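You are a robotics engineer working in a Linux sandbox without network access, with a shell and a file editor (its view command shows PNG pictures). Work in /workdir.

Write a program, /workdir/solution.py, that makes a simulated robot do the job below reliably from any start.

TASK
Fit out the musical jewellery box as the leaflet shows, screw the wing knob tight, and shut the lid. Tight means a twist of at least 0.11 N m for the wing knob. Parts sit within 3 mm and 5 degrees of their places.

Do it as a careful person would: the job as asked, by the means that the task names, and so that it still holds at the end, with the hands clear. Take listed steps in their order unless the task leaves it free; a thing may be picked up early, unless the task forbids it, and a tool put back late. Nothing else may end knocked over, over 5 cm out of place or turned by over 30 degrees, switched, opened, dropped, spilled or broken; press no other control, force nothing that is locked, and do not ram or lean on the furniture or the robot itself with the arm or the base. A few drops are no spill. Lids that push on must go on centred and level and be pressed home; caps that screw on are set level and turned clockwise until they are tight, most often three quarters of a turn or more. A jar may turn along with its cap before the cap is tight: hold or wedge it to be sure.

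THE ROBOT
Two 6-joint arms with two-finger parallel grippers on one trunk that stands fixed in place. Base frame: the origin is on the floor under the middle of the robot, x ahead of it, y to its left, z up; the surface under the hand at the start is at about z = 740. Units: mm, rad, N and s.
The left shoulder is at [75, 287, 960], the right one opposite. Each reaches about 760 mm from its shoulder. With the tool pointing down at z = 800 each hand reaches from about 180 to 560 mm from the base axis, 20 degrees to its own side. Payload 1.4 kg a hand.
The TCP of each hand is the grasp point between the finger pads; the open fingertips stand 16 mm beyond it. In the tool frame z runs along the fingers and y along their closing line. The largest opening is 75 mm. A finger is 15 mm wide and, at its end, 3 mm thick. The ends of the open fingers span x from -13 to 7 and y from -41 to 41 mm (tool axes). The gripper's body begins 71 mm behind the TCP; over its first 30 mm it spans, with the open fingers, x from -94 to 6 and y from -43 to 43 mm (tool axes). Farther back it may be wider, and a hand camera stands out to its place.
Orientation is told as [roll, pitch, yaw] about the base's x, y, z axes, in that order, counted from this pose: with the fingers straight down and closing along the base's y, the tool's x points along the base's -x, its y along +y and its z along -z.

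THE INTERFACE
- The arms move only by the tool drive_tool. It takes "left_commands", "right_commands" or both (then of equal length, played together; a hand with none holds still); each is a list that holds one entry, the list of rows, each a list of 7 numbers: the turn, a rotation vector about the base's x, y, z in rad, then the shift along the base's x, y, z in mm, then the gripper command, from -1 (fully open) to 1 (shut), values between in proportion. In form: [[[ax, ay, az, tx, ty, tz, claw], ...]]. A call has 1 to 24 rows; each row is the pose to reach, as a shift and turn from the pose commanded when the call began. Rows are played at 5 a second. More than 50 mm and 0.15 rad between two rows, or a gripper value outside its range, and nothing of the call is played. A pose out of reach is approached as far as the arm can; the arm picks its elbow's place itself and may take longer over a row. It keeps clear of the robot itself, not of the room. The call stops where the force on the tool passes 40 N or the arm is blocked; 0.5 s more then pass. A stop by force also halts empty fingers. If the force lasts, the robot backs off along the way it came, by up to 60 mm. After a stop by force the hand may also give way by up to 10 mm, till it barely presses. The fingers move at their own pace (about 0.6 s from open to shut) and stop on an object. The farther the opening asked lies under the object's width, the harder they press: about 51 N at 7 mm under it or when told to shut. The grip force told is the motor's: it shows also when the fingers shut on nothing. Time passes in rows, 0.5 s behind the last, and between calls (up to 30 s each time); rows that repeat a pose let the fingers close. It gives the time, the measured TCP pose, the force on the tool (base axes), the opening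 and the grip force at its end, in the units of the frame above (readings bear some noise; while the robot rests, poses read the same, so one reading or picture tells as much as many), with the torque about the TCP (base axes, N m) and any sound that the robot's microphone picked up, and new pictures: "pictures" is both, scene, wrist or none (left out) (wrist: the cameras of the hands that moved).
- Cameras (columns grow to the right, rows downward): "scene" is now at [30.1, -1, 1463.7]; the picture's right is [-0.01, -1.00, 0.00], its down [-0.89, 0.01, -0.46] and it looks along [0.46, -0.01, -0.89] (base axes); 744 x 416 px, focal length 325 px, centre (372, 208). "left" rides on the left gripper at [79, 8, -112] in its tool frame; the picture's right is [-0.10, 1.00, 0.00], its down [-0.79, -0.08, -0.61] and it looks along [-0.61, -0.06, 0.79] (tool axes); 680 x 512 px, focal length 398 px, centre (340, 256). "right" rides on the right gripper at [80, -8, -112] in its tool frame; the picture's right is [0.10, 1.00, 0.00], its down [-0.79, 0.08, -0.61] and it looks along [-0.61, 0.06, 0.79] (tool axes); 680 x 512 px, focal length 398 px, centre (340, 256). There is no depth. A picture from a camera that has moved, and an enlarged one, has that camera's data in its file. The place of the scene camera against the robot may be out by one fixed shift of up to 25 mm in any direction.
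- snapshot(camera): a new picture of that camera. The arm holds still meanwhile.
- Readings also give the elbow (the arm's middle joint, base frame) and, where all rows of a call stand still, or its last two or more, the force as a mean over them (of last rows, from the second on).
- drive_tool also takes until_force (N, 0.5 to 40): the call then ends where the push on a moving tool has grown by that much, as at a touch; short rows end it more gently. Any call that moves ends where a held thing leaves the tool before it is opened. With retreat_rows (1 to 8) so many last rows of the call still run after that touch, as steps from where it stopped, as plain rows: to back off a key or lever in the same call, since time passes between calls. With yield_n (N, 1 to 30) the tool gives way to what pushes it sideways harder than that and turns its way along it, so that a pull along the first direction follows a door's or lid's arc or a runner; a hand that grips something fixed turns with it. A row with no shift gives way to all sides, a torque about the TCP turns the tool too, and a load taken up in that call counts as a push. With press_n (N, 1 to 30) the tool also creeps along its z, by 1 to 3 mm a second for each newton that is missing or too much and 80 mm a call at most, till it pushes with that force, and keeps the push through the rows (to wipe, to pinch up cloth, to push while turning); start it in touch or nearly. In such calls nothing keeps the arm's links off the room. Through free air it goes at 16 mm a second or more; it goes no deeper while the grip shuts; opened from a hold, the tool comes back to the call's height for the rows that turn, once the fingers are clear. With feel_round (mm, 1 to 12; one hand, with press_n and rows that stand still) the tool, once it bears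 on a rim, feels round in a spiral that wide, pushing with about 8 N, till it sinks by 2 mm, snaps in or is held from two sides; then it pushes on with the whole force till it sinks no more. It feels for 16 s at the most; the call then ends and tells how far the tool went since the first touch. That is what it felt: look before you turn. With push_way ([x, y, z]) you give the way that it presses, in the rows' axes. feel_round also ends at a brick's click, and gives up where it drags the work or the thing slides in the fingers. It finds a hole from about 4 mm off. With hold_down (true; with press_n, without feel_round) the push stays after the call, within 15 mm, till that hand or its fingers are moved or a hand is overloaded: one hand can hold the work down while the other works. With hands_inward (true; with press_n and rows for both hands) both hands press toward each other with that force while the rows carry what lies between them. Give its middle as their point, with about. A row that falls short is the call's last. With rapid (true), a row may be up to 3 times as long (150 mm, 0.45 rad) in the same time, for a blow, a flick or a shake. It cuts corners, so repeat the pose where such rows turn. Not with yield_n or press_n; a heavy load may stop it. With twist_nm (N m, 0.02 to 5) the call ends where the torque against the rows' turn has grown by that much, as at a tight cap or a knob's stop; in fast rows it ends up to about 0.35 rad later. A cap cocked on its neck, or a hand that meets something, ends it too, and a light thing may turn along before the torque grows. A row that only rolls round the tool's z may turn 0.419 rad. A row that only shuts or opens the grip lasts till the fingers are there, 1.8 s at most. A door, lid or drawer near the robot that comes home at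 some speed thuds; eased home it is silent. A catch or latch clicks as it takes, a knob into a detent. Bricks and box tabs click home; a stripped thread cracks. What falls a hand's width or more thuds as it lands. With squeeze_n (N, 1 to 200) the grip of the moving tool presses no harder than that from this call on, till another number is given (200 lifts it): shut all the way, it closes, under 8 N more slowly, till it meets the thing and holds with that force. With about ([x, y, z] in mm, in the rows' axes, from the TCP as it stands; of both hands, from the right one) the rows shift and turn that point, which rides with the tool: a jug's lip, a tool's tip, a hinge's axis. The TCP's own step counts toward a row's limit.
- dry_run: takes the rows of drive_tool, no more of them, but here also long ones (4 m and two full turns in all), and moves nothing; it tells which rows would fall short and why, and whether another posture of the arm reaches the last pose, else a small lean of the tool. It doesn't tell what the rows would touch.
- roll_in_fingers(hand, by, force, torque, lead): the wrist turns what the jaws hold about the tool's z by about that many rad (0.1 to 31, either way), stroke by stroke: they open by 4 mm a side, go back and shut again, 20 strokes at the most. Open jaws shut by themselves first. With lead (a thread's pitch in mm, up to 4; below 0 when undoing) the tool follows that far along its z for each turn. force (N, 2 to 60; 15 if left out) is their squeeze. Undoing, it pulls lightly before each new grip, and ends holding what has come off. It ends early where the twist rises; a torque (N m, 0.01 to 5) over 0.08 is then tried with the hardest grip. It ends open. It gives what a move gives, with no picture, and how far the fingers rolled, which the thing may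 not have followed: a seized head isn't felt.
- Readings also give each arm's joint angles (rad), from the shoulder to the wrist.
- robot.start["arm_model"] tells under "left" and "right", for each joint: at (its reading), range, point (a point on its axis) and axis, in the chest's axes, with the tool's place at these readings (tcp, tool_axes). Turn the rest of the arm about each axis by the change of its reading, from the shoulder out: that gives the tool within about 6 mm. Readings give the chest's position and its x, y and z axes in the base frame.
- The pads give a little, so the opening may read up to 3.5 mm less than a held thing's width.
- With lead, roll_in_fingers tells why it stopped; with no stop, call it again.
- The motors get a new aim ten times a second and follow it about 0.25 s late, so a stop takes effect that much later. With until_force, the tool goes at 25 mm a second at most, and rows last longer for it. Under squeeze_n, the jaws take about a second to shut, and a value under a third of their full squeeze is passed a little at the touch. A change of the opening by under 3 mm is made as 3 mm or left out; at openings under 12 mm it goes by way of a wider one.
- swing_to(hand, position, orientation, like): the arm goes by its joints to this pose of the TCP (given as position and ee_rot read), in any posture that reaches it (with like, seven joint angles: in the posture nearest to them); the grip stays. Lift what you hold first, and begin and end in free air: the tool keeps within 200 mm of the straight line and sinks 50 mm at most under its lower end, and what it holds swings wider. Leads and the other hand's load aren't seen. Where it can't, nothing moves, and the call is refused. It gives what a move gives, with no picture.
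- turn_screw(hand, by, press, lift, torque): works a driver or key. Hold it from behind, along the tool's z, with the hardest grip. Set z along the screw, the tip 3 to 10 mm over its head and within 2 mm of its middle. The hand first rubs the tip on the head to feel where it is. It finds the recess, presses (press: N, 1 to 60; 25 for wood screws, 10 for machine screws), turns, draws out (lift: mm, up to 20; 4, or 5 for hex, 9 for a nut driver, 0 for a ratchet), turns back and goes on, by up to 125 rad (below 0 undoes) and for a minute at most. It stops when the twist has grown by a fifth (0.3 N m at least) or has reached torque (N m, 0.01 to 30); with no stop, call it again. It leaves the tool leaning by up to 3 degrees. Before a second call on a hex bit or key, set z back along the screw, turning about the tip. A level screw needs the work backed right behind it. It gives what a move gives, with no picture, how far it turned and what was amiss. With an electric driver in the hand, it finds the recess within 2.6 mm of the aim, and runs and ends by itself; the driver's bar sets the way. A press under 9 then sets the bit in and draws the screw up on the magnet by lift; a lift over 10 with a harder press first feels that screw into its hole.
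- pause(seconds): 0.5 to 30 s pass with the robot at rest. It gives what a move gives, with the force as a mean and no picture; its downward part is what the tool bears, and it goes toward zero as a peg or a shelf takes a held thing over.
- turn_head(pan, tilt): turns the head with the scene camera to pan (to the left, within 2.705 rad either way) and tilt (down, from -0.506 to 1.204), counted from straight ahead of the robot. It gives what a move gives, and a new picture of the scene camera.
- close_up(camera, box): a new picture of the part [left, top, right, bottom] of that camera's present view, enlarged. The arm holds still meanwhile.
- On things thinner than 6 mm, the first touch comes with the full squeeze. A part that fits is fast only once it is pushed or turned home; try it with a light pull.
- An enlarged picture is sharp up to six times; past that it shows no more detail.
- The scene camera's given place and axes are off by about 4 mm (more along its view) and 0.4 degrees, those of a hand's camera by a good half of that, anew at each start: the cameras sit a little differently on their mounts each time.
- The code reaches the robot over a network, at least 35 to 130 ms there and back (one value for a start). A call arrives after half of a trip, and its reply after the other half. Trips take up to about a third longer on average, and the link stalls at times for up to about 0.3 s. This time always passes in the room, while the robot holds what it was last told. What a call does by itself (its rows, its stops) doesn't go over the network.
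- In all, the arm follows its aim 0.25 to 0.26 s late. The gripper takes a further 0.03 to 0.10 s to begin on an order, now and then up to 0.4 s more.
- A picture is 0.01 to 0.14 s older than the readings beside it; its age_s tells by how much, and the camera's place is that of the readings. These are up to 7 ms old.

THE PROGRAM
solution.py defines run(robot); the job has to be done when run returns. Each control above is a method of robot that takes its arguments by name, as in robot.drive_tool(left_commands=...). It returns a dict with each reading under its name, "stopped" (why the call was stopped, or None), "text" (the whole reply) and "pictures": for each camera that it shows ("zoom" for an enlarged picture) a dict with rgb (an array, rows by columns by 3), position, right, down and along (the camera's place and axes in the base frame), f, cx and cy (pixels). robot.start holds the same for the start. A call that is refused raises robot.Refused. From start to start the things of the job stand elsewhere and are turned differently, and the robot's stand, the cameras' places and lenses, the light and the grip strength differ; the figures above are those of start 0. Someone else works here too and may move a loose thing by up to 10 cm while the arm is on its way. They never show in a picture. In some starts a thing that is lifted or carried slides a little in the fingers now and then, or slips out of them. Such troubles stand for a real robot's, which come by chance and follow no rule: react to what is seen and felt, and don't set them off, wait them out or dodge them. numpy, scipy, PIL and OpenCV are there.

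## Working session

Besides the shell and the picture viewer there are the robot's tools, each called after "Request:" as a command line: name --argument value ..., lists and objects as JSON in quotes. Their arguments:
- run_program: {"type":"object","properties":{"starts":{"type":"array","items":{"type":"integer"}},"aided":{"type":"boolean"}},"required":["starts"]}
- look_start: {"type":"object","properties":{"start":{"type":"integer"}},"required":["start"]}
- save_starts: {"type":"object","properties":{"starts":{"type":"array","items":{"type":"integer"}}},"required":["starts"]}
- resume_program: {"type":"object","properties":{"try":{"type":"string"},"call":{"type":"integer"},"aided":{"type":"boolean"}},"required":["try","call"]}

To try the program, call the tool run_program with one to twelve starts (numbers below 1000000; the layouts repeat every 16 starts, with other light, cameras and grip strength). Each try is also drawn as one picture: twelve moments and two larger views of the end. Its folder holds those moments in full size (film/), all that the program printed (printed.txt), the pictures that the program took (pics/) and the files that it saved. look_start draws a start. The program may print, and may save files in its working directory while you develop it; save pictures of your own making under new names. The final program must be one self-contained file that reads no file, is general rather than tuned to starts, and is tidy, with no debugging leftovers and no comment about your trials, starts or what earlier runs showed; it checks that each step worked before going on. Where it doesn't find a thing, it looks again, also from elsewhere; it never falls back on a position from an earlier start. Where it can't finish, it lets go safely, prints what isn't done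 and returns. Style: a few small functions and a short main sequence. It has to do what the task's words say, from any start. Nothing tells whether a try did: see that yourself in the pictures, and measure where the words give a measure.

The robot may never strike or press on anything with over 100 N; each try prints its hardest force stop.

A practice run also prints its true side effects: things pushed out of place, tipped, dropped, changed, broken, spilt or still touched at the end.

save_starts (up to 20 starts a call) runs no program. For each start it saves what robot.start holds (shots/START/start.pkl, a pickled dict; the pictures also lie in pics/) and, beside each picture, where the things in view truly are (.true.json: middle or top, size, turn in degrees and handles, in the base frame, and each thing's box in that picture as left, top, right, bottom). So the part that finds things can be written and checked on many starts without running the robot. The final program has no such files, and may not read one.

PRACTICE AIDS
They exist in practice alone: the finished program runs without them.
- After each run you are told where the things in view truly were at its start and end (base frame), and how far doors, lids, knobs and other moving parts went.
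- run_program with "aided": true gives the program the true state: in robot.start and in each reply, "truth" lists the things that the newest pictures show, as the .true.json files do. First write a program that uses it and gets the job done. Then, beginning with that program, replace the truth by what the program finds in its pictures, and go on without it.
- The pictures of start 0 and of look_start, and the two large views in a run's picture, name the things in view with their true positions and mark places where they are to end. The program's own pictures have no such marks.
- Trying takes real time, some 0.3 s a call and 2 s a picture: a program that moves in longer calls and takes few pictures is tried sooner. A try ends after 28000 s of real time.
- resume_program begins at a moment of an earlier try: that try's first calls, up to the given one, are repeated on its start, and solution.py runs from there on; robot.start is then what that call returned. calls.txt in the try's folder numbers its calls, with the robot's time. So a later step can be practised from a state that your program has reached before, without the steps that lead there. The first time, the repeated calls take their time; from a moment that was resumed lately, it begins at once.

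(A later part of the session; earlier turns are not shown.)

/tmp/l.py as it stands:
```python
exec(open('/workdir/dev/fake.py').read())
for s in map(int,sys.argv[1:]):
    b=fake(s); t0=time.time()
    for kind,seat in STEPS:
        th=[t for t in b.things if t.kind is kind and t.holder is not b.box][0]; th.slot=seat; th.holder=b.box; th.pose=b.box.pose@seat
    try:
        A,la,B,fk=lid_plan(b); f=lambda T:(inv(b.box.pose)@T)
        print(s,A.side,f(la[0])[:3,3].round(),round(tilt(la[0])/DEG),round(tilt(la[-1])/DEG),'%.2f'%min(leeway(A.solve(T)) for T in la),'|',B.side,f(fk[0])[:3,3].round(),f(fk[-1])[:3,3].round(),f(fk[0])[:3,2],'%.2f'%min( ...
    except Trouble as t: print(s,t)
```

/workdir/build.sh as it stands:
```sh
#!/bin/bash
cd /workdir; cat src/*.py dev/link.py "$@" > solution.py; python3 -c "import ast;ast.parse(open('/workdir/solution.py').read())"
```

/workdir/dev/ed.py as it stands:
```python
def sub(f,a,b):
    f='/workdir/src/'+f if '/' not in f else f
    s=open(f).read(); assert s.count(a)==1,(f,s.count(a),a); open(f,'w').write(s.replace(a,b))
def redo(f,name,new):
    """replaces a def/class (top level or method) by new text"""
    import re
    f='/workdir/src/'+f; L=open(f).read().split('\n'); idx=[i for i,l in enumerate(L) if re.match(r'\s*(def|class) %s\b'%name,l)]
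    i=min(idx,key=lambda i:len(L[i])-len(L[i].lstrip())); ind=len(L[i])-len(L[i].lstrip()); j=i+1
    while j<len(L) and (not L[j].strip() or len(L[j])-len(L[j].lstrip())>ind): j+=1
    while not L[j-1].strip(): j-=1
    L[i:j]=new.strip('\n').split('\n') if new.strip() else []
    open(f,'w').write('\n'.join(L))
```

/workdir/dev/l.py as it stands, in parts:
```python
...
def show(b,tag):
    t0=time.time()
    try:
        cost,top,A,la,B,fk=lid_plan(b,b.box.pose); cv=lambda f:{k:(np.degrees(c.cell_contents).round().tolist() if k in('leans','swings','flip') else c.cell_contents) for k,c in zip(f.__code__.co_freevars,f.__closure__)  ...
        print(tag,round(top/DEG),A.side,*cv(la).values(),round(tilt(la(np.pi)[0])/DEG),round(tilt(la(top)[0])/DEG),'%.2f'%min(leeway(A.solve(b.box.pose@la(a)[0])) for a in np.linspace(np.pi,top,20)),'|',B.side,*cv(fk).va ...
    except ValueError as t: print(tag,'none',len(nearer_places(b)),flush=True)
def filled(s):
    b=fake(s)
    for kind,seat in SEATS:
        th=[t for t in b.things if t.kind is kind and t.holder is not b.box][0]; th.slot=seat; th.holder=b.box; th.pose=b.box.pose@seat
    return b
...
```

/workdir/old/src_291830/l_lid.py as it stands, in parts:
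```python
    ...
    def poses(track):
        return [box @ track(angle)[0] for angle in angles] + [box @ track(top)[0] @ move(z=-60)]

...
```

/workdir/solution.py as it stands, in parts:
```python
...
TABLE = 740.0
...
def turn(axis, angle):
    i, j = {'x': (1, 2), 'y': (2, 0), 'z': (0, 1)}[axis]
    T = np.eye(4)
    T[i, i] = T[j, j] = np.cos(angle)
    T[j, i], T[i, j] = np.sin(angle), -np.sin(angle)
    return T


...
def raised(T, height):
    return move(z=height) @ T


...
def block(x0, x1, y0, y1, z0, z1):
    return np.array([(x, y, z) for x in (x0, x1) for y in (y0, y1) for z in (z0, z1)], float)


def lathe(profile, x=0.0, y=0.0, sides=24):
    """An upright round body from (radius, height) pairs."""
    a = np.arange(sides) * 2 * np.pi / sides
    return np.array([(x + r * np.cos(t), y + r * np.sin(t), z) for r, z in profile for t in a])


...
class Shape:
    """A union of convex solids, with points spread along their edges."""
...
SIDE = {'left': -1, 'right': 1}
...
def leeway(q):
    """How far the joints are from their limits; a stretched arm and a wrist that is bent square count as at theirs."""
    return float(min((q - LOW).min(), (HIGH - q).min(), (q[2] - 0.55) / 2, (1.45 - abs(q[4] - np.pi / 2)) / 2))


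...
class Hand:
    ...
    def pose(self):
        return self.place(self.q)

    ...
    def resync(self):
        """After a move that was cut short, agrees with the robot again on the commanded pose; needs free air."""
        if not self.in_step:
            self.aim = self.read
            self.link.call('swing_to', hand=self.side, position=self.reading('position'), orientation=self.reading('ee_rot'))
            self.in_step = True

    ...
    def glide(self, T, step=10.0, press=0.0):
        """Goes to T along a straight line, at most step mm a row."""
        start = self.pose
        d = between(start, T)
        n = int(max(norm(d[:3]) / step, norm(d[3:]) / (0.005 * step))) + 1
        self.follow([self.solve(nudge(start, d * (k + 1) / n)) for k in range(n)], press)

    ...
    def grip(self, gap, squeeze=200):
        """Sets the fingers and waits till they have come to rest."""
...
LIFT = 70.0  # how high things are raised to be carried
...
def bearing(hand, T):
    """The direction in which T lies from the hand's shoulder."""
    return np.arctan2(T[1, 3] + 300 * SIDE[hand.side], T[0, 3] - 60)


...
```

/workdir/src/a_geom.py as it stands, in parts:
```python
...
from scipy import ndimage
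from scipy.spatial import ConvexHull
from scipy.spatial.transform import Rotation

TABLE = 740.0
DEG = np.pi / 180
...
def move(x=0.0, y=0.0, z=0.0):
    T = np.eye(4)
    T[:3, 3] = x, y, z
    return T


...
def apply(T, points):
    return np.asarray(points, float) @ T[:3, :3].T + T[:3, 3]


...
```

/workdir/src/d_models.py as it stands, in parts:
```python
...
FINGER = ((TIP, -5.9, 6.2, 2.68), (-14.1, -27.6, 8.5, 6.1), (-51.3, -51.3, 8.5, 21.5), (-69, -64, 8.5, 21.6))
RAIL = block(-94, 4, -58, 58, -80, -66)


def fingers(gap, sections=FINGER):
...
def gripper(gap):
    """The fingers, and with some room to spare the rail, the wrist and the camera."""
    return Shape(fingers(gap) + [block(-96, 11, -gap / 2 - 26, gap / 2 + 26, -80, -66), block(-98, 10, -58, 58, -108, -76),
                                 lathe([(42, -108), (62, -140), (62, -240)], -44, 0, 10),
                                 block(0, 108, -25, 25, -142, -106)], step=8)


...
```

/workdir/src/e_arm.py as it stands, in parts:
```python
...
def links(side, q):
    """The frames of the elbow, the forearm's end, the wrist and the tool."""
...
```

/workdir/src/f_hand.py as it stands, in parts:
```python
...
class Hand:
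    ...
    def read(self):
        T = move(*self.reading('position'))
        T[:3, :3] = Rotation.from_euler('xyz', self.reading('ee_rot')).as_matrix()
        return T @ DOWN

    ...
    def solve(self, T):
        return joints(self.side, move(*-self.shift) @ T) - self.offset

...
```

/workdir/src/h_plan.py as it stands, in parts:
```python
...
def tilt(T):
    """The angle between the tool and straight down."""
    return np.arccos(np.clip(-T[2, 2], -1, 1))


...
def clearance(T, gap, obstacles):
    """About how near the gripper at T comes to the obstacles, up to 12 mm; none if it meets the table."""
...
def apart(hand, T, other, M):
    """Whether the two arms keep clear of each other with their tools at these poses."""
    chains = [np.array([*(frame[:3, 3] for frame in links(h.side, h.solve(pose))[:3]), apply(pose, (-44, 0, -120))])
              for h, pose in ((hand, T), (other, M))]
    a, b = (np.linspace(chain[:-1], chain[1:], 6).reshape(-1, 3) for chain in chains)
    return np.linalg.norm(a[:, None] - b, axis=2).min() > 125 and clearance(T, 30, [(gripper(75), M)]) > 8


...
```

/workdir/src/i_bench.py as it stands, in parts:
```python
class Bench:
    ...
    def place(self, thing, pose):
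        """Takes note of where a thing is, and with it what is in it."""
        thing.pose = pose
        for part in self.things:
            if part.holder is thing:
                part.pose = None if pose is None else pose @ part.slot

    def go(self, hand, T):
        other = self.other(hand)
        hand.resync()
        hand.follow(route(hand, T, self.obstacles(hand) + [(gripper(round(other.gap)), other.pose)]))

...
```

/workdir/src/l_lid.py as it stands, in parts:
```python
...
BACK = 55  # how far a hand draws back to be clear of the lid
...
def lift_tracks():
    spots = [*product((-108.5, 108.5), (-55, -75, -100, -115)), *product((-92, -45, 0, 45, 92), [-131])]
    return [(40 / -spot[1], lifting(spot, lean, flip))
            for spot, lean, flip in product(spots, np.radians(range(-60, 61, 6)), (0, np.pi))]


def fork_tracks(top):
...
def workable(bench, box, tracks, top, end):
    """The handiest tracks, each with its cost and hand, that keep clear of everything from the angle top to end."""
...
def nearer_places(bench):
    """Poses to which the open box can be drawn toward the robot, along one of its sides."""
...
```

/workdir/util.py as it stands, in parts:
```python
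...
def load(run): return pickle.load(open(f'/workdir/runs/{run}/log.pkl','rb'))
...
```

```bash
cd /workdir; cat src/l_lid.py src/m_main.py; cat dev/_lid.py dev/l.py dev/fake.py dev/env.py
```

```text
# ---------------------------------------------------------------- the lid

BALANCE = 73 * DEG  # the lid falls shut from below this angle and open from above it
OVERLAP = 24  # how far the fingers that carry the lid reach past its edge
BACK = 55  # how far a hand draws back to be clear of the lid


def lifting(spot, lean, flip):
    """The pose and the gap, for each angle of the lid, of fingers that hold it by a wall."""
    way = turn('x', lean) @ turn('z', np.pi / 2) if abs(spot[0]) > 100 else turn('y', lean)
    return lambda angle: (lid_at(angle) @ move(*spot, 9) @ way @ turn('z', flip) @ move(z=8 - TIP), 22)


def carrying(top, spot, swings, leans, flip):
    """The same for open fingers that carry an edge of the lid between them and at last slide out from under it."""
    def at(angle):
        swing, lean = (np.interp(angle, (0.2, top), ends[::-1]) for ends in (swings, leans))
        tipped = np.clip((BALANCE - angle) / (12 * DEG), 0, 1)
        gap = min(75, 33 * np.cos(lean) + (OVERLAP + 33 * abs(np.sin(lean))) * abs(np.tan(lean)) + 12)
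        inset = 1 / max(np.sin(swing) / (112 - abs(spot[0])), np.cos(swing) / (134.45 + spot[1]))
        edge = (move(*spot, 33 * (1 - tipped)) @ turn('z', np.sign(spot[0]) * swing)
                @ move(y=-inset) @ turn('x', -np.pi / 2 - lean))
        across = np.interp(tipped, (0, 1), (gap / 2 - 4 - OVERLAP * max(0, np.tan(lean)), -gap / 2))
        overlap = min(OVERLAP, (16 - spot[1]) * angle - 3)
        return lid_at(angle) @ edge @ move(0, across, overlap - TIP) @ turn('z', flip), gap
    return at


def lift_tracks():
    spots = [*product((-108.5, 108.5), (-55, -75, -100, -115)), *product((-92, -45, 0, 45, 92), [-131])]
    return [(40 / -spot[1], lifting(spot, lean, flip))
            for spot, lean, flip in product(spots, np.radians(range(-60, 61, 6)), (0, np.pi))]


def fork_tracks(top):
    choices = {(96, 118.5): (0, 20, 40, 55, 70, 85, 100), (96, 85): (45, 57, 70, 85, 100), (96, 60): (68, 90, 110),
               (45, 118.5): (0, 22, 45)}
    edges = [((x * s, -y), swings) for s in BOTH for (x, y), choice in choices.items()
             for swings in product(np.radians(choice), repeat=2) if abs(swings[0] - swings[1]) < 50 * DEG]
    return [(100 / -spot[1] + abs(swings[0] - swings[1]) + abs(leans[0]) + leans[1] + 0.7 * (np.cos(flip) * spot[0] < 0),
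             carrying(top, spot, swings, leans, flip))
            for (spot, swings), leans, flip in product(edges, np.radians([*product((-38, -24, -5, 18), (28, 42))]), (0, np.pi))]


def workable(bench, box, tracks, top, end):
    """The handiest tracks, each with its cost and hand, that keep clear of everything from the angle top to end."""
    def stances(track, count):
        T, gap = track(top)
        return [(T @ move(z=-BACK), gap, top)] + [(*track(angle), angle) for angle in np.linspace(top, end, count)]

    def cost(hand, poses):
        return (0.2 / max(min(leeway(hand.solve(box @ T)) for T, _, _ in poses), 0.01)) ** 2

    def clear(hand, poses):
        things = bench.obstacles(hand, bench.box, *bench.contents()) + [(BOX, box), (CONTENTS, box)]
        return cost(hand, poses) < 12 and all(
            clearance(box @ T, gap, things[:2]) > 6 and clearance(box @ T, gap, things[2:]) > 0.5
            and clearance(box @ T, gap + 8, [(LID, box @ lid_at(angle))]) > 2 for T, gap, angle in poses)

    rated = sorted(((extra + cost(hand, poses), hand, track) for extra, track in tracks for poses in [stances(track, 4)]
                    for hand in bench.hands), key=lambda way: way[0])
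    return [way for hand in bench.hands for way in islice(
        (way for way in rated if way[1] is hand and way[0] < 12 and clear(hand, stances(way[2], 2 + int(5 * abs(top - end))))), 100)]


def lid_plan(bench, box):
    """How one hand raises the lid and the other takes it over: the cost, the angle for that, and each hand with its track."""
    best = [np.inf]
    for top in np.radians((98, 112, 126, 140, 152, 162)):
        lifts = workable(bench, box, lift_tracks(), top, np.pi)
        forks = workable(bench, box, fork_tracks(top), top, 0.04) if lifts else []
        for (a, lifter, lift), (b, carrier, fork) in sorted(product(lifts, forks), key=lambda pair: pair[0][0] + pair[1][0]):
            if a + b + 2 * top < best[0] and lifter is not carrier and all(
                    apart(lifter, box @ lift(top)[0] @ move(z=-back), carrier, box @ fork(top)[0] @ move(z=-out))
                    for back, out in ((0, 0), (0, BACK), (BACK, 0))):
                best = a + b + 2 * top, top, lifter, lift, carrier, fork
    note('lid plan', box[:2, 3].round(), best[0], best[1:] and (round(best[1] / DEG), best[2].side))
    return best


def fit_lid(bench, view, angles, spread, reach, variants=((0,) * 6,)):
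    """The pose of the box, the support and the angle of the lid that fit a view best, from these first guesses."""
    view.blockers += [(CONTENTS, bench.box.pose, 0)]
    fits = [(*locate(view, with_lid(angle), bench.box.pose, spread, reach, variants), angle) for angle in angles]
    for step in np.radians((4, 2, 1)):
        T, _, angle = max(fits, key=lambda fit: fit[1])
        fits += [(*refine([view], with_lid(near), T, spread, (6, 4, 3, 2, 2), bench.box.pose)[:2], near)
                 for near in np.clip((angle - step, angle + step), 0, np.pi)]
    return max(fits, key=lambda fit: fit[1])


def watch_lid(bench, *angles):
    """Sees from the head where the box stands; gives the angle of its lid, which is near one of these."""
    view = head_view(bench.link, apply(bench.box.pose, np.vstack([with_lid(angle).corners for angle in angles])))
    view.pose = raised(view.pose, bench.rise)
    view.blockers = [(gripper(round(hand.gap)), hand.pose, 8) for hand in bench.hands]
    T, support, angle = fit_lid(bench, view, angles, (20, 20, 1, 0.003, 0.003, 0.1), 35,
                                [(0, 0, 0, 0, 0, yaw) for yaw in (-0.1, 0, 0.1)])
    note('head lid', support, angle / DEG, between(bench.box.pose, T))
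    if support < 0.35:
        raise Trouble('the lid is not to be seen')
    bench.place(bench.box, flat(*T[:2, 3], heading(T)))
    bench.box.kind = replace(JEWEL_BOX, shape=with_lid(angle))
    return angle


def sight_lid(bench, hand, angle, reach):
    """Mends the hand's pose by a look at the box with its lid near that angle; false if the box isn't seen."""
    view, other = hand.look(), bench.other(hand)
    view.pose = hand.pose @ hand.mount
    view.blockers = [(gripper(round(other.gap)), other.pose, 0)]
    T, support, angle = fit_lid(bench, view, [angle], reach * np.array([0.8, 0.8, 0.8, 0.002, 0.002, 0.002]), reach)
    note('lid', support, angle / DEG, between(bench.box.pose, T))
    if support > 0.45:
        hand.correct(bench.box.pose @ inv(T) @ hand.pose)
    return support > 0.45


def swing_lid(bench, hand, track, start, end, step, lift):
    """Takes the hand along its track, bearing so many N of the lid's weight."""
    angles = np.linspace(start, end, int(abs(end - start) / step) + 2)[1:]
    hand.follow([hand.solve(bench.box.pose @ track(angle)[0]) for angle in angles], -lift)


def pinch_lid(bench, hand, track):
    """Takes the open lid by a wall."""
    T, gap = track(np.pi)
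    hand.grip(gap)
    bench.reach(hand, bench.box.pose @ T)
    for height, reach in ((55, 25), (28, 5)):
        hand.glide(raised(bench.box.pose @ T, height))
        bench.sight(hand, bench.box, reach)
    hand.glide(bench.box.pose @ T, 5)
    hand.settle(bench.box.pose @ T, 1.5)
    hand.slacken()
    hand.grip(0, 30)
    note('lid grip', hand.gap, hand.reading('finger_force'))
    if not 4.5 < hand.gap < 10:
        raise Trouble('the fingers missed the lid')


def fork_lid(bench, hand, track, angle):
    """Puts open fingers round the edge of the lid that the other hand holds up."""
    T, gap = track(angle)
    T = bench.box.pose @ T
    hand.grip(75)
    bench.go(hand, T @ move(z=-BACK))
    hand.glide(T @ move(z=10 - BACK), 6)
    if not sight_lid(bench, hand, angle, 20):
        raise Trouble('the raised lid is not to be seen')
    hand.glide(T @ move(z=20 - BACK), 5)
    hand.glide(T, 5)
    hand.grip(gap)


def lower_lid(bench, hand, track, top):
    stops = [top, *(angle for angle in np.radians((135, 118, 100, 85, 70, 58, 42, 32, 22, 12)) if angle < top - 4 * DEG)]
    for start, end in pairwise(stops):
        hand.grip(track(start)[1])
        swing_lid(bench, hand, track, start, end, 2.5 * DEG, 1.0 * (end < BALANCE))
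        if 35 * DEG < end < 45 * DEG:
            sight_lid(bench, hand, end, 8)
            tell(bench, None)
    hand.settle(bench.box.pose @ track(stops[-1])[0], 1.5)
    tell(bench, None)
    for start, end in pairwise(np.radians((12, 8, 4, 0))):
        swing_lid(bench, hand, track, start, end, 0.6 * DEG, 1)
        tell(bench, None)
    hand.glide(hand.pose @ move(z=-30), 6)


def pass_lid_down(bench, top, lifter, lift, carrier, fork):
    """One hand raises the lid, and the other takes it over and lets it down."""
    pinch_lid(bench, lifter, lift)
    try:
        swing_lid(bench, lifter, lift, np.pi, top, 3 * DEG, 2.5)
        tell(bench, None)
        angle = watch_lid(bench, *top + np.radians((-8, 0, 8, 16)))
        if lifter.gap < 4.5 or abs(angle - top) > 20 * DEG:
            raise Trouble('the lid has slipped')
        fork_lid(bench, carrier, fork, angle)
    except Trouble:
        back_off(carrier)
        bench.park(carrier)
        if lifter.gap > 4.5:
            swing_lid(bench, lifter, lift, top, np.pi, 3 * DEG, 2.5)
        raise
    tell(bench, None)
    lifter.slacken()
    lifter.grip(24)
    lifter.glide(lifter.pose @ move(z=-BACK), 6)
    bench.park(lifter)
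    lower_lid(bench, carrier, fork, angle)
    bench.box.kind = replace(JEWEL_BOX, shape=with_lid(0))


def lid_angle(bench):
    if bench.box.pose is None:
        bench.survey()
    bench.park(*bench.hands)
    return watch_lid(bench, 0, 10 * DEG, np.pi)


def nearer_places(bench):
    """Poses to which the open box can be drawn toward the robot, along one of its sides."""
    box = bench.box.pose
    way = min((s * box[:3, k] for k in (0, 1) for s in BOTH), key=lambda axis: axis[0])
    others = np.vstack([apply(t.pose, t.kind.shape.points) for t in bench.standing(bench.box, *bench.contents())])
    return list(takewhile(lambda T: T[0, 3] > 360 and OPEN_BOX.distance(apply(inv(T), others[others[:, 0] < box[0, 3] + 100])) > 5,
                          (move(*way * distance) @ box for distance in (28, 60, 90, 120, 150))))


def draw_box(bench, goal):
    """Slides the box to the goal by its lid."""
    ways = [(cost + effort(hand, goal @ track(np.pi)[0]), hand, track)
            for cost, hand, track in workable(bench, bench.box.pose, lift_tracks(), 170 * DEG, np.pi)]
    cost, hand, track = min(ways, key=lambda way: way[0], default=(np.inf, None, None))
    if cost == np.inf:
        raise Trouble('the box cannot be drawn nearer')
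    pinch_lid(bench, hand, track)
    bench.home = bench.box.pose if bench.home is None else bench.home
    hand.glide(raised(goal @ track(np.pi)[0], 2), 4)
    bench.place(bench.box, goal)
    let_go(hand, 24)


def shut(bench):
    """Shuts the lid; a box that stands too far off for that is first drawn nearer."""
    while lid_angle(bench) > np.pi / 2:
        plan, goal = lid_plan(bench, bench.box.pose), None
        bound = plan[0] - 2.5
        for T in nearer_places(bench):
            if bound > 8 and (cost := lid_plan(bench, T)[0]) < bound:
                bound, goal = cost - 1.5, T
        if goal is not None:
            draw_box(bench, goal)
        elif plan[0] < np.inf:
            pass_lid_down(bench, *plan[1:])
            break
        else:
            raise Trouble('no hands can shut the lid')
    if lid_angle(bench) > 2.5 * DEG:
        raise Trouble('the lid is not shut')


def push_back(bench):
    """Pushes the shut box back to where it stood, if it was drawn nearer."""
    for _ in range(4):
        away = np.zeros(2) if bench.home is None else apply(inv(bench.box.pose), bench.home[:3, 3])[:2]
        if norm(away) < 35:
            return
        quarter = round(np.arctan2(away[1], away[0]) * 2 / np.pi)
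        face = bench.box.pose @ turn('z', quarter * np.pi / 2) @ move((-120, -75)[quarter % 2], 0, 22)
        ways = [(hand, [face @ move(along) @ turn('y', -lean) @ turn('z', roll) @ DOWN @ move(z=-TIP)
                        for along in (-20, abs(away).max() - 12)])
                for hand, lean, roll in product(bench.hands, np.radians((20, 30)), np.radians((-90, 90)))]
        hand, (start, end) = min(ways, key=lambda way: sum(
            effort(way[0], T) + 100 * (clearance(T, 12, bench.obstacles(way[0])[:2]) < 8) for T in way[1]))
        hand.grip(12)
        bench.reach(hand, start)
        hand.glide(start)
        hand.glide(end, 5)
        bench.place(bench.box, move(*between(start, end)[:3] - 20 * face[:3, 0]) @ bench.box.pose)
        hand.glide(move(*-20 * face[:3, 0]) @ end)
        hand.glide(raised(hand.pose, LIFT))
        lid_angle(bench)
    raise Trouble('the box does not go back')


# ---------------------------------------------------------------- recovering from trouble

TRIES = 6


def back_off(hand):
    """Draws the tool away from its work; empty fingers open a little first."""
    if hand.pose[0, 3] < 200 and abs(hand.pose[1, 3]) > 480:
        return
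    if not hand.load and hand.gap < 60:
        hand.grip(hand.gap + 12)
    T = hand.pose
    if not hand.load and (T[2, 3] > TABLE + LIFT or tilt(T) > 45 * DEG):
        T = T @ move(z=-45)
    T = raised(T, min(LIFT, max(TABLE + 120 - T[2, 3], 0)))
    ways = [move(*apply(turn('z', bearing(hand, T)), (-inward, 0, 0))) @ T for inward in (0, 15, -15, 35, -35, 70)]
    hand.glide(max(ways, key=lambda M: min(leeway(hand.solve(M)), 0)), 6)
    hand.resync()


def put_aside(bench, hand):
    """Lays the load on the table, however it sits in the fingers."""
    thing, ways = hand.load, []
    for (x, y), yaw in product(bench.spots(thing, 8), np.radians(range(0, 360, 30))):
        T = flat(x, y, yaw) @ turn('y', -0.2) @ DOWN
        corners = np.vstack([apply(hand.held, thing.kind.shape.corners), gripper(round(hand.gap)).corners])
        T = move(*-(T[:3, :3] @ hand.held[:3, 3])[:2], TABLE + 3 - apply(T, corners)[:, 2].min()) @ T
        ways.append((effort(hand, T) + 100 * (clearance(T, 75, bench.obstacles(hand)) < 3), T))
    if not ways:
        raise Trouble(f'there is no room for the {thing.kind.name}')
    T = min(ways, key=lambda way: way[0])[1]
    bench.reach(hand, T)
    hand.glide(T, 5)
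    thing.pose, thing.fallen = None, True
    let_go(hand, min(hand.width + 20, 75))


def recover(bench, keep=True):
    """Frees the hands; a load stays in the fingers only if it is to be kept and is seen to sit well."""
    for hand in sorted(bench.hands, key=lambda hand: bool(hand.load)):
        if hand.load and hand.gap < 0.5 * hand.width:
            hand.load.pose, hand.load.fallen, hand.load = None, True, None
        back_off(hand)
    for hand in bench.hands:
        if hand.load:
            try:
                hand.check_load(hand.look())
            except Trouble:
                keep = False
            if not keep:
                put_aside(bench, hand)


def attempt(bench, step):
    """Carries out a step, and after trouble tries again; true once it is done."""
    trouble = None
    for count in range(TRIES):
        try:
            if trouble:
                recover(bench, keep=count % 3 > 0)
            step(bench)
            return True
        except Trouble as error:
            trouble = error
            print(trouble)
            note('TROUBLE', trouble)
            tell(bench, None)
    return False


def stand_clear(bench):
    recover(bench, keep=False)
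    bench.park(*bench.hands)


# ---------------------------------------------------------------- the main sequence

def steps():
    for kind, seat in SEATS:
        yield f'fit the {kind.name}', partial(fit, kind=kind, seat=seat)
        if kind is WING_KNOB:
            yield 'screw the wing knob tight', tighten
    yield 'shut the lid', shut
    yield 'put the box back', push_back


def run(robot):
    bench, todo = Bench(robot), list(steps())
    while todo and attempt(bench, todo[0][1]):
        todo.pop(0)
    attempt(bench, stand_clear)
    print('not done: ' + ', '.join(name for name, _ in todo) if todo else 'done')
_run=run
def run(robot): _run(robot,13)
exec(open('/workdir/dev/fake.py').read())
PL=[]
def note(*a):
    if a[0]=='lid plans': PL[:]=a[1]
def show(b,tag):
    t0=time.time()
    try:
        cost,top,A,la,B,fk=lid_plan(b,b.box.pose); cv=lambda f:{k:(np.degrees(c.cell_contents).round().tolist() if k in('leans','swings','flip') else c.cell_contents) for k,c in zip(f.__code__.co_freevars,f.__closure__) if k not in('way','top')}
        print(tag,round(top/DEG),A.side,*cv(la).values(),round(tilt(la(np.pi)[0])/DEG),round(tilt(la(top)[0])/DEG),'%.2f'%min(leeway(A.solve(b.box.pose@la(a)[0])) for a in np.linspace(np.pi,top,20)),'|',B.side,*cv(fk).values(),'%.2f'%min(leeway(B.solve(b.box.pose@fk(a)[0])) for a in np.linspace(top,0.03,30)),'%.1f'%cost,'%.0fs'%(time.time()-t0),flush=True)
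    except ValueError as t: print(tag,'none',len(nearer_places(b)),flush=True)
def filled(s):
    b=fake(s)
    for kind,seat in SEATS:
        th=[t for t in b.things if t.kind is kind and t.holder is not b.box][0]; th.slot=seat; th.holder=b.box; th.pose=b.box.pose@seat
    return b
if 1:
  for s in map(int,sys.argv[1:]): show(filled(s),s)
exec(open('/workdir/dev/env.py').read())
from types import SimpleNamespace as NS
def fake(s):
    b=Bench(NS(start=pickle.load(open('/workdir/shots/0/start.pkl','rb')))); poses,b.ground=pickle.load(open(f'/workdir/dev/surveyed{s}.pkl','rb'))
    for t,p in zip(b.things,poses): t.pose=p
    if s==8: b.things[-1].pose=flat(202,126,12*DEG)@WING_KNOB.rests[0]@move(z=-13)
    return b
import glob
for f in sorted(glob.glob('/workdir/src/*.py'))+['/workdir/dev/tools.py']: exec(compile(open(f).read(),f,'exec'))
```

```bash
cd /workdir; cat runs/038_start6/notes.txt | cut -c1-420 | head -40; ls dev; python3 - <<'E'
import pickle
s=pickle.load(open('shots/0/start.pkl','rb'))
print(s.keys()); print(s['arm_model'].keys())
E
```

```text
0 0s CHECKPOINT 13 0
0 0s STEP shut the lid
14 14s survey []
19 34s learn left 0.72 [-15.7 -4.6 -1.6 0.1 1.1 1.6]
26 49s learn right 0.65 [-12.4 -9.7 -2.2 -1.2 0.1 -0.3]
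30 58s head lid 0.76 180.00 [-0.0 0.0 0.0 0.1 -0.2 -0.0]
30 58s lid plan [520. -26.] 10.26 (152, 'right')
34 95s sight box 0.69 [2.5 -1.5 -1.4 -0.0 0.0 -0.1]
36 98s sight box 0.70 [0.4 0.3 0.1 0.1 0.0 0.0]
50 115s lid grip 6.80 37.10
52 117s TRUTH lid [153.7] [([510.0, -33.0, 761.0], -174.0)]
54 119s head lid 0.69 152.00 [0.1 1.2 3.3 -0.1 -0.5 0.4]
58 140s TROUBLE a move was cut short: row 1 (row 1: the arm would meet the other arm; short by 11.0 mm and 0.017 rad)
59 140s TRUTH lid [152.8] [([510.0, -33.0, 760.0], -174.0)]
60 140s TROUBLE a move was cut short: row 1 (row 1: the arm would meet the other arm; short by 11.0 mm and 0.017 rad)
61 140s TRUTH lid [152.8] [([510.0, -33.0, 760.0], -174.0)]
62 141s TROUBLE a move was cut short: row 1 (row 1: the arm would meet the other arm; short by 11.0 mm and 0.017 rad)
63 141s TRUTH lid [152.8] [([510.0, -33.0, 760.0], -174.0)]
64 142s TROUBLE a move was cut short: row 1 (row 1: the arm would meet the other arm; short by 11.0 mm and 0.017 rad)
65 142s TRUTH lid [152.8] [([510.0, -33.0, 760.0], -174.0)]
66 143s TROUBLE a move was cut short: row 1 (row 1: the arm would meet the other arm; short by 11.0 mm and 0.017 rad)
67 143s TRUTH lid [152.8] [([510.0, -33.0, 760.0], -174.0)]
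68 144s TROUBLE a move was cut short: row 1 (row 1: the arm would meet the other arm; short by 11.0 mm and 0.017 rad)
69 144s TRUTH lid [152.8] [([510.0, -33.0, 760.0], -174.0)]
70 145s TROUBLE a move was cut short: row 1 (row 1: the arm would meet the other arm; short by 11.0 mm and 0.017 rad)
71 145s TRUTH lid [152.7] [([510.0, -33.0, 760.0], -174.0)]
72 146s TROUBLE a move was cut short: row 1 (row 1: the arm would meet the other arm; short by 12.0 mm and 0.017 rad)
73 146s TRUTH lid [152.7] [([510.0, -33.0, 760.0], -174.0)]
74 147s TROUBLE a move was cut short: row 1 (row 1: the arm would meet the other arm; short by 11.0 mm and 0.017 rad)
75 147s TRUTH lid [152.7] [([510.0, -33.0, 760.0], -174.0)]
76 148s TROUBLE a move was cut short: row 1 (row 1: the arm would meet the other arm; short by 12.0 mm and 0.017 rad)
77 148s TRUTH lid [152.7] [([510.0, -33.0, 760.0], -174.0)]
78 148s TROUBLE a move was cut short: row 1 (row 1: the arm would meet the other arm; short by 11.0 mm and 0.017 rad)
79 148s TRUTH lid [152.7] [([510.0, -33.0, 760.0], -174.0)]
80 149s TROUBLE a move was cut short: row 1 (row 1: the arm would meet the other arm; short by 11.0 mm and 0.017 rad)
81 149s TRUTH lid [152.7] [([510.0, -33.0, 760.0], -174.0)]
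_blob.py
_lid.py
an2.py
base0.py
base1.py
blob.py
c_box.py
c_box2.py
c_err.py
c_grip.py
c_parts.py
e1.py
e10.py
e11.py
e12.py
e13.py
e14.py
e15.py
e16.py
e17.py
e18.py
e2.py
e3.py
e4.py
e5.py
e6.py
e7.py
e8.py
e9.py
ed.py
env.py
f.py
fake.py
fg.py
jl.py
kin0.py
kin1.py
l.py
layouts.pkl
layouts.py
link.py
mk.py
p.py
rf.py
surveyed.pkl
surveyed0.pkl
surveyed1.pkl
surveyed10.pkl
surveyed11.pkl
surveyed12.pkl
surveyed13.pkl
surveyed14.pkl
surveyed15.pkl
surveyed2.pkl
surveyed3.pkl
surveyed4.pkl
surveyed5.pkl
surveyed6.pkl
surveyed7.pkl
surveyed8.pkl
surveyed9.pkl
sv.py
tools.py
tr.py
dict_keys(['stopped', 'text', 'time', 'left_position', 'left_ee_rot', 'left_contact_force', 'left_torque', 'left_finger_gap', 'left_finger_force', 'left_joint angles', 'left_elbow', 'right_position', 'right_ee_rot', 'right_contact_force', 'right_torque', 'right_finger_gap', 'right_finger_force', 'right_joint angles', 'right_elbow', 'chest position', 'chest axes', 'head pan, tilt', 'pictures', 'arm_model'])
dict_keys(['left', 'right'])
```

```bash
cd /workdir; cat > /tmp/e.py <<'E'
exec(open('/workdir/dev/ed.py').read())
redo('h_plan.py','apart','''def skeleton(hand, poses):
    """Points along the arm, the camera and the fingers, with the tool at these poses."""
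    chains = np.array([[*(frame[:3, 3] for frame in links(hand.side, hand.solve(T))[:3]),
                        *apply(T, [(80, 0, -115), (-44, 0, -100), (0, 0, 0)])] for T in poses])
    return np.linspace(chains[:, :-1], chains[:, 1:], 5)[1:].reshape(-1, 3)
''')
sub('a_geom.py','from scipy.spatial import ConvexHull\n','from scipy.spatial import ConvexHull\nfrom scipy.spatial.distance import cdist\n')
sub('l_lid.py','''        for (a, lifter, lift), (b, carrier, fork) in sorted(product(lifts, forks), key=lambda pair: pair[0][0] + pair[1][0]):
            if a + b + 2 * top < best[0] and lifter is not carrier and all(
                    apart(lifter, box @ lift(top)[0] @ move(z=-back), carrier, box @ fork(top)[0] @ move(z=-out))
                    for back, out in ((0, 0), (0, BACK), (BACK, 0))):
                best = a + b + 2 * top, top, lifter, lift, carrier, fork
''','''        arms = [[(*way, skeleton(way[1], [box @ way[2](top)[0] @ move(z=-back) for back in (0, BACK)])) for way in ways]
                for ways in (lifts, forks)]
        for (a, lifter, lift, one), (b, carrier, fork, other) in product(*arms):
            room = cdist(one, other).min() if lifter is not carrier else 0
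            if room > 105 and (cost := a + b + 2 * top + (140 / room) ** 4) < best[0]:
                best = cost, top, lifter, lift, carrier, fork
''')
E
python3 /tmp/e.py; grep -n "apart" src/*.py dev/l.py
sed -i "s|'%.1f'%cost,|'%.1f'%cost,'room %.0f'%cdist(*[skeleton(h,[b.box.pose@t(top)[0]@move(z=-k) for k in (0,BACK)]) for h,t in ((A,la),(B,fk))]).min(),|" dev/l.py
(python3 dev/l.py 0 1 2 3 4 5 6 7 > /tmp/l1.txt 2>&1 &  python3 dev/l.py 8 9 10 11 12 13 14 15 > /tmp/l2.txt 2>&1; wait); cat /tmp/l1.txt /tmp/l2.txt | sed 's/np.float64//g' | cut -c1-220
```

```text
src/i_bench.py:30:        """Some points of the table, well apart, where there is room for the thing."""
0 140 right 0.0 (108.5, -115) 30 70 0.19 | left 180.0 [-38.0, 28.0] (-96, -118.5) [85.0, 55.0] 0.19 10.0 room 195 8s
1 126 right 0.0 (108.5, -100) 18 72 0.36 | left 180.0 [-24.0, 28.0] (-96, -118.5) [70.0, 70.0] 0.31 7.5 room 205 22s
2 140 right 0.0 (108.5, -115) 30 70 0.22 | left 180.0 [-38.0, 28.0] (-96, -118.5) [85.0, 55.0] 0.20 9.7 room 195 8s
3 126 right 0.0 (108.5, -100) 6 60 0.33 | left 180.0 [-24.0, 42.0] (-96, -118.5) [85.0, 85.0] 0.23 8.1 room 204 36s
4 none 5
5 126 right 0.0 (108.5, -100) 18 72 0.35 | left 180.0 [-24.0, 42.0] (-96, -118.5) [85.0, 85.0] 0.24 7.8 room 204 37s
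6 none 4
7 140 left 0.0 (-108.5, -115) 30 70 0.27 | right 0.0 [-38.0, 28.0] (96, -118.5) [85.0, 55.0] 0.14 10.3 room 195 12s
8 126 left 0.0 (-108.5, -100) 12 42 0.37 | right 180.0 [-24.0, 28.0] (96, -85) [57.0, 70.0] 0.19 9.4 room 206 35s
9 126 right 0.0 (108.5, -100) 18 72 0.26 | left 180.0 [-24.0, 28.0] (-96, -118.5) [70.0, 70.0] 0.31 7.8 room 205 14s
10 112 right 0.0 (92, -131) 12 69 0.40 | left 0.0 [-5.0, 28.0] (-96, -85) [57.0, 70.0] 0.19 8.6 room 200 22s
11 none 4
12 140 right 0.0 (108.5, -115) 30 70 0.26 | left 180.0 [-38.0, 28.0] (-96, -118.5) [100.0, 55.0] 0.21 9.8 room 195 7s
13 112 right 0.0 (92, -131) 12 69 0.35 | left 180.0 [-5.0, 28.0] (-96, -85) [70.0, 85.0] 0.18 8.4 room 170 31s
14 152 right 0.0 (108.5, -100) 30 58 0.22 | left 180.0 [-24.0, 28.0] (-96, -118.5) [85.0, 70.0] 0.20 9.8 room 204 11s
15 none 4
```

```bash
cd /workdir; cat > /tmp/t.py <<'E'
import sys; sys.argv=sys.argv[:1]
exec(open('/workdir/dev/l.py').read())
b=filled(6); box=b.box.pose
cv=lambda f:[(np.degrees(c.cell_contents).round().tolist() if k in('leans','swings','flip') else c.cell_contents) for k,c in zip(f.__code__.co_freevars,f.__closure__) if k not in('way','top')]
for top in np.radians((140,152,162)):
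    lifts = workable(b, box, lift_tracks(), top, np.pi); forks=workable(b, box, fork_tracks(top), top, 0.04)
    print(top/DEG,len(lifts),len(forks))
    arms = [[(*way, skeleton(way[1], [box @ way[2](top)[0] @ move(z=-back) for back in (0, BACK)])) for way in ways] for ways in (lifts, forks)]
    out=[]
    for (a, lifter, lift, one), (bb, carrier, fork, other) in product(*arms):
        if lifter is not carrier:
            D=cdist(one,other); i,j=np.unravel_index(D.argmin(),D.shape)
            out.append((D.min(),a+bb+2*top,lifter.side,cv(lift),round(tilt(lift(np.pi)[0])/DEG),cv(fork),(i//10,i%5),(j//10,j%5),i,j))
    out.sort(key=lambda o:-o[0])
    for o in out[:6]: print('%.0f %.1f'%o[:2],*o[2:6],o[8],o[9])
E
python3 /tmp/t.py | sed 's/np.float64//g'
```

```text
140.0 58 74
91 10.7 right [0.0, (-92, -131)] 30 [0.0, [-24.0, 28.0], (96, -118.5), [85.0, 40.0]] 32 34
91 10.7 right [0.0, (-92, -131)] 30 [0.0, [-24.0, 28.0], (96, -118.5), [85.0, 55.0]] 32 34
91 11.3 right [0.0, (-92, -131)] 30 [0.0, [-24.0, 42.0], (96, -118.5), [85.0, 40.0]] 32 34
91 11.7 right [0.0, (-92, -131)] 30 [0.0, [-24.0, 42.0], (96, -118.5), [85.0, 55.0]] 32 34
91 12.4 right [0.0, (-92, -131)] 30 [0.0, [-24.0, 42.0], (96, -118.5), [85.0, 70.0]] 32 34
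85 10.4 right [0.0, (-92, -131)] 30 [0.0, [-38.0, 28.0], (96, -118.5), [85.0, 55.0]] 32 34
152.0 80 54
88 11.1 right [0.0, (-45, -131)] 18 [0.0, [-38.0, 28.0], (96, -118.5), [100.0, 55.0]] 32 39
88 11.8 right [0.0, (-45, -131)] 18 [0.0, [-38.0, 42.0], (96, -118.5), [100.0, 55.0]] 32 39
85 9.9 right [0.0, (-92, -131)] 30 [0.0, [-38.0, 28.0], (96, -118.5), [100.0, 55.0]] 32 34
85 10.6 right [0.0, (-92, -131)] 30 [0.0, [-38.0, 42.0], (96, -118.5), [100.0, 55.0]] 32 34
75 10.2 right [0.0, (0, -131)] 12 [0.0, [-38.0, 28.0], (96, -118.5), [100.0, 55.0]] 32 29
75 10.9 right [0.0, (0, -131)] 12 [0.0, [-38.0, 42.0], (96, -118.5), [100.0, 55.0]] 32 29
162.0 100 47
88 12.3 right [0.0, (-45, -131)] 18 [0.0, [-38.0, 28.0], (96, -118.5), [100.0, 55.0]] 32 39
88 12.6 right [0.0, (-45, -131)] 18 [0.0, [-38.0, 42.0], (96, -118.5), [100.0, 55.0]] 32 39
87 13.9 right [0.0, (0, -131)] 6 [0.0, [-38.0, 28.0], (96, -118.5), [100.0, 55.0]] 34 34
87 14.2 right [0.0, (0, -131)] 6 [0.0, [-38.0, 42.0], (96, -118.5), [100.0, 55.0]] 34 34
85 12.1 right [0.0, (-92, -131)] 30 [0.0, [-38.0, 28.0], (96, -118.5), [100.0, 55.0]] 32 34
85 12.4 right [0.0, (-92, -131)] 30 [0.0, [-38.0, 42.0], (96, -118.5), [100.0, 55.0]] 32 34
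```

```bash
cd /workdir; cat > /tmp/t.py <<'E'
import sys; sys.argv=sys.argv[:1]
exec(open('/workdir/dev/l.py').read())
b=filled(6); box=b.box.pose
cv=lambda f:[(np.degrees(c.cell_contents).round().tolist() if k in('leans','swings','flip') else c.cell_contents) for k,c in zip(f.__code__.co_freevars,f.__closure__) if k not in('way','top')]
for top in np.radians((140,152,162)):
    lifts = workable(b, box, lift_tracks(), top, np.pi); forks=workable(b, box, fork_tracks(top), top, 0.04)
    print(top/DEG,len(lifts),len(forks))
    arms = [[(*way, skeleton(way[1], [box @ way[2](top)[0] @ move(z=-back) for back in (0, BACK)])) for way in ways] for ways in (lifts, forks)]
    out=[]
    for (a, lifter, lift, one), (bb, carrier, fork, other) in product(*arms):
        if lifter is not carrier and lifter.side=='left':
            D=cdist(one,other); i,j=np.unravel_index(D.argmin(),D.shape)
            T,M=box@lift(top)[0],box@fork(top)[0]
            P=[(80, 0, -115), (-44, 0, -100), (-8, 0, -15)]
            out.append((D.min(),a+bb+2*top,lifter.side,cv(lift),round(tilt(lift(np.pi)[0])/DEG),cv(fork),cdist(apply(T,P),apply(M,P)).round().ravel(),clearance(T,30,[(gripper(75),M)])))
    out.sort(key=lambda o:-o[0])
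    for o in out[:8]: print('%.0f %.1f'%o[:2],*o[2:])
E
python3 /tmp/t.py | sed 's/np.float64//g'
```

```text
140.0 58 74
152.0 80 54
162.0 100 47
77 11.1 left [0.0, (108.5, -55)] 30 [0.0, [-5.0, 28.0], (96, -118.5), [40.0, 55.0]] [278. 314. 230. 210. 224. 158. 173. 184.  97.] 12
77 11.3 left [0.0, (108.5, -55)] 30 [0.0, [-5.0, 42.0], (96, -118.5), [40.0, 55.0]] [278. 314. 230. 210. 224. 158. 173. 184.  97.] 12
77 11.6 left [0.0, (108.5, -55)] 30 [0.0, [-5.0, 42.0], (96, -118.5), [40.0, 70.0]] [278. 314. 230. 210. 224. 158. 173. 184.  97.] 12
77 11.8 left [0.0, (108.5, -55)] 30 [0.0, [-5.0, 42.0], (96, -118.5), [40.0, 85.0]] [278. 314. 230. 210. 224. 158. 173. 184.  97.] 12
76 20.1 left [0.0, (108.5, -55)] 24 [0.0, [-5.0, 28.0], (96, -118.5), [40.0, 55.0]] [275. 310. 227. 204. 214. 151. 171. 181.  95.] 12
76 20.3 left [0.0, (108.5, -55)] 24 [0.0, [-5.0, 42.0], (96, -118.5), [40.0, 55.0]] [275. 310. 227. 204. 214. 151. 171. 181.  95.] 12
76 20.6 left [0.0, (108.5, -55)] 24 [0.0, [-5.0, 42.0], (96, -118.5), [40.0, 70.0]] [275. 310. 227. 204. 214. 151. 171. 181.  95.] 12
76 20.9 left [0.0, (108.5, -55)] 24 [0.0, [-5.0, 42.0], (96, -118.5), [40.0, 85.0]] [275. 310. 227. 204. 214. 151. 171. 181.  95.] 12
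```

```bash
cd /workdir; cat > /tmp/e.py <<'E'
exec(open('/workdir/dev/ed.py').read())
redo('h_plan.py','skeleton','''def skeleton(hand, poses):
    """Balls along the arm, the camera and the fingers, as rows of place and radius, with the tool at these poses."""
    chains = np.array([np.c_[[*(frame[:3, 3] for frame in links(hand.side, hand.solve(T))[:3]),
                              *apply(T, [(80, 0, -115), (-44, 0, -100), (0, 0, 0)])], (55, 55, 55, 50, 50, 25)] for T in poses])
    return np.linspace(chains[:, :-1], chains[:, 1:], 5)[1:].reshape(-1, 4)
''')
sub('l_lid.py','''            room = cdist(one, other).min() if lifter is not carrier else 0
            if room > 105 and (cost := a + b + 2 * top + (140 / room) ** 4) < best[0]:
''','''            room = (cdist(one[:, :3], other[:, :3]) - one[:, 3:] - other[:, 3]).min() if lifter is not carrier else 0
            if room > 22 and (cost := a + b + 2 * top + (35 / room) ** 2) < best[0]:
''')
E
python3 /tmp/e.py; cat > /tmp/t.py <<'E'
import sys; sys.argv=sys.argv[:1]
exec(open('/workdir/dev/l.py').read())
b=filled(6); show(b,6)
for T in nearer_places(b):
    b.place(b.box,T); show(b,T[:2,3].round())
E
sed -i "s|'room %.0f'%cdist(.*min(),||" dev/l.py; grep -n "cost" dev/l.py | cut -c1-80; python3 /tmp/t.py | sed 's/np.float64//g'
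```

```text
8:        cost,top,A,la,B,fk=lid_plan(b,b.box.pose); cv=lambda f:{k:(np.degrees(
9:        print(tag,round(top/DEG),A.side,*cv(la).values(),round(tilt(la(np.pi)[
6 162 left 0.0 (108.5, -55) 30 48 0.21 | right 0.0 [-5.0, 28.0] (96, -118.5) [40.0, 55.0] 0.19 12.8 27s
[474. -28.] 162 left 0.0 (108.5, -55) 30 48 0.29 | right 0.0 [-5.0, 42.0] (96, -118.5) [40.0, 55.0] 0.18 13.1 29s
[442. -31.] 162 left 0.0 (108.5, -55) 30 48 0.36 | right 0.0 [-5.0, 42.0] (96, -118.5) [20.0, 40.0] 0.13 12.9 22s
[412. -34.] none 1
[382. -36.] none 0
```

```bash
cd /workdir; cat > /tmp/e.py <<'E'
exec(open('/workdir/dev/ed.py').read())
redo('m_main.py','back_off','''def retreat(hand):
    """A pose that the hand reaches and in which it is clear of its work."""
    T = hand.pose
    if not hand.load and (T[2, 3] > TABLE + LIFT or tilt(T) > 45 * DEG):
        T = T @ move(z=-45)
    T = raised(T, min(LIFT, max(TABLE + 120 - T[2, 3], 0)))
    ways = [move(*apply(turn('z', bearing(hand, T)), (-inward, 0, 0))) @ T for inward in (0, 15, -15, 35, -35, 70)]
    return max(ways, key=lambda M: min(leeway(hand.solve(M)), 0))


def back_off(hand):
    """Draws the tool away from its work, stepping aside where the way is barred; empty fingers open a little first."""
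    if hand.pose[0, 3] < 200 and abs(hand.pose[1, 3]) > 480:
        return
    if not hand.load and hand.gap < 60:
        hand.grip(hand.gap + 12)
    for aside in (None, move(z=25), move(0, -25 * SIDE[hand.side], 8), move(-25, 0, 8), move(25, 0, 8)):
        try:
            if aside is not None:
                hand.glide(aside @ hand.pose, 6)
            hand.glide(retreat(hand), 6)
            break
        except Trouble as trouble:
            print(trouble)
    hand.resync()
''')
sub('i_bench.py',"[(gripper(round(other.gap)), other.pose)]))","[(gripper(round(other.gap)), other.pose), (LENS, other.pose)]))")
sub('d_models.py',"RAIL = block(-94, 4, -58, 58, -80, -66)\n","RAIL = block(-94, 4, -58, 58, -80, -66)\nLENS = Shape([lathe([(35, -165), (55, -135), (55, -95), (35, -65)], 80, 0, 8)], 15)  # the room that the robot keeps round a camera\n")
E
python3 /tmp/e.py; ./build.sh; python3 -c "
exec(open('/workdir/solution.py').read())"
```

```text
(no output)
```

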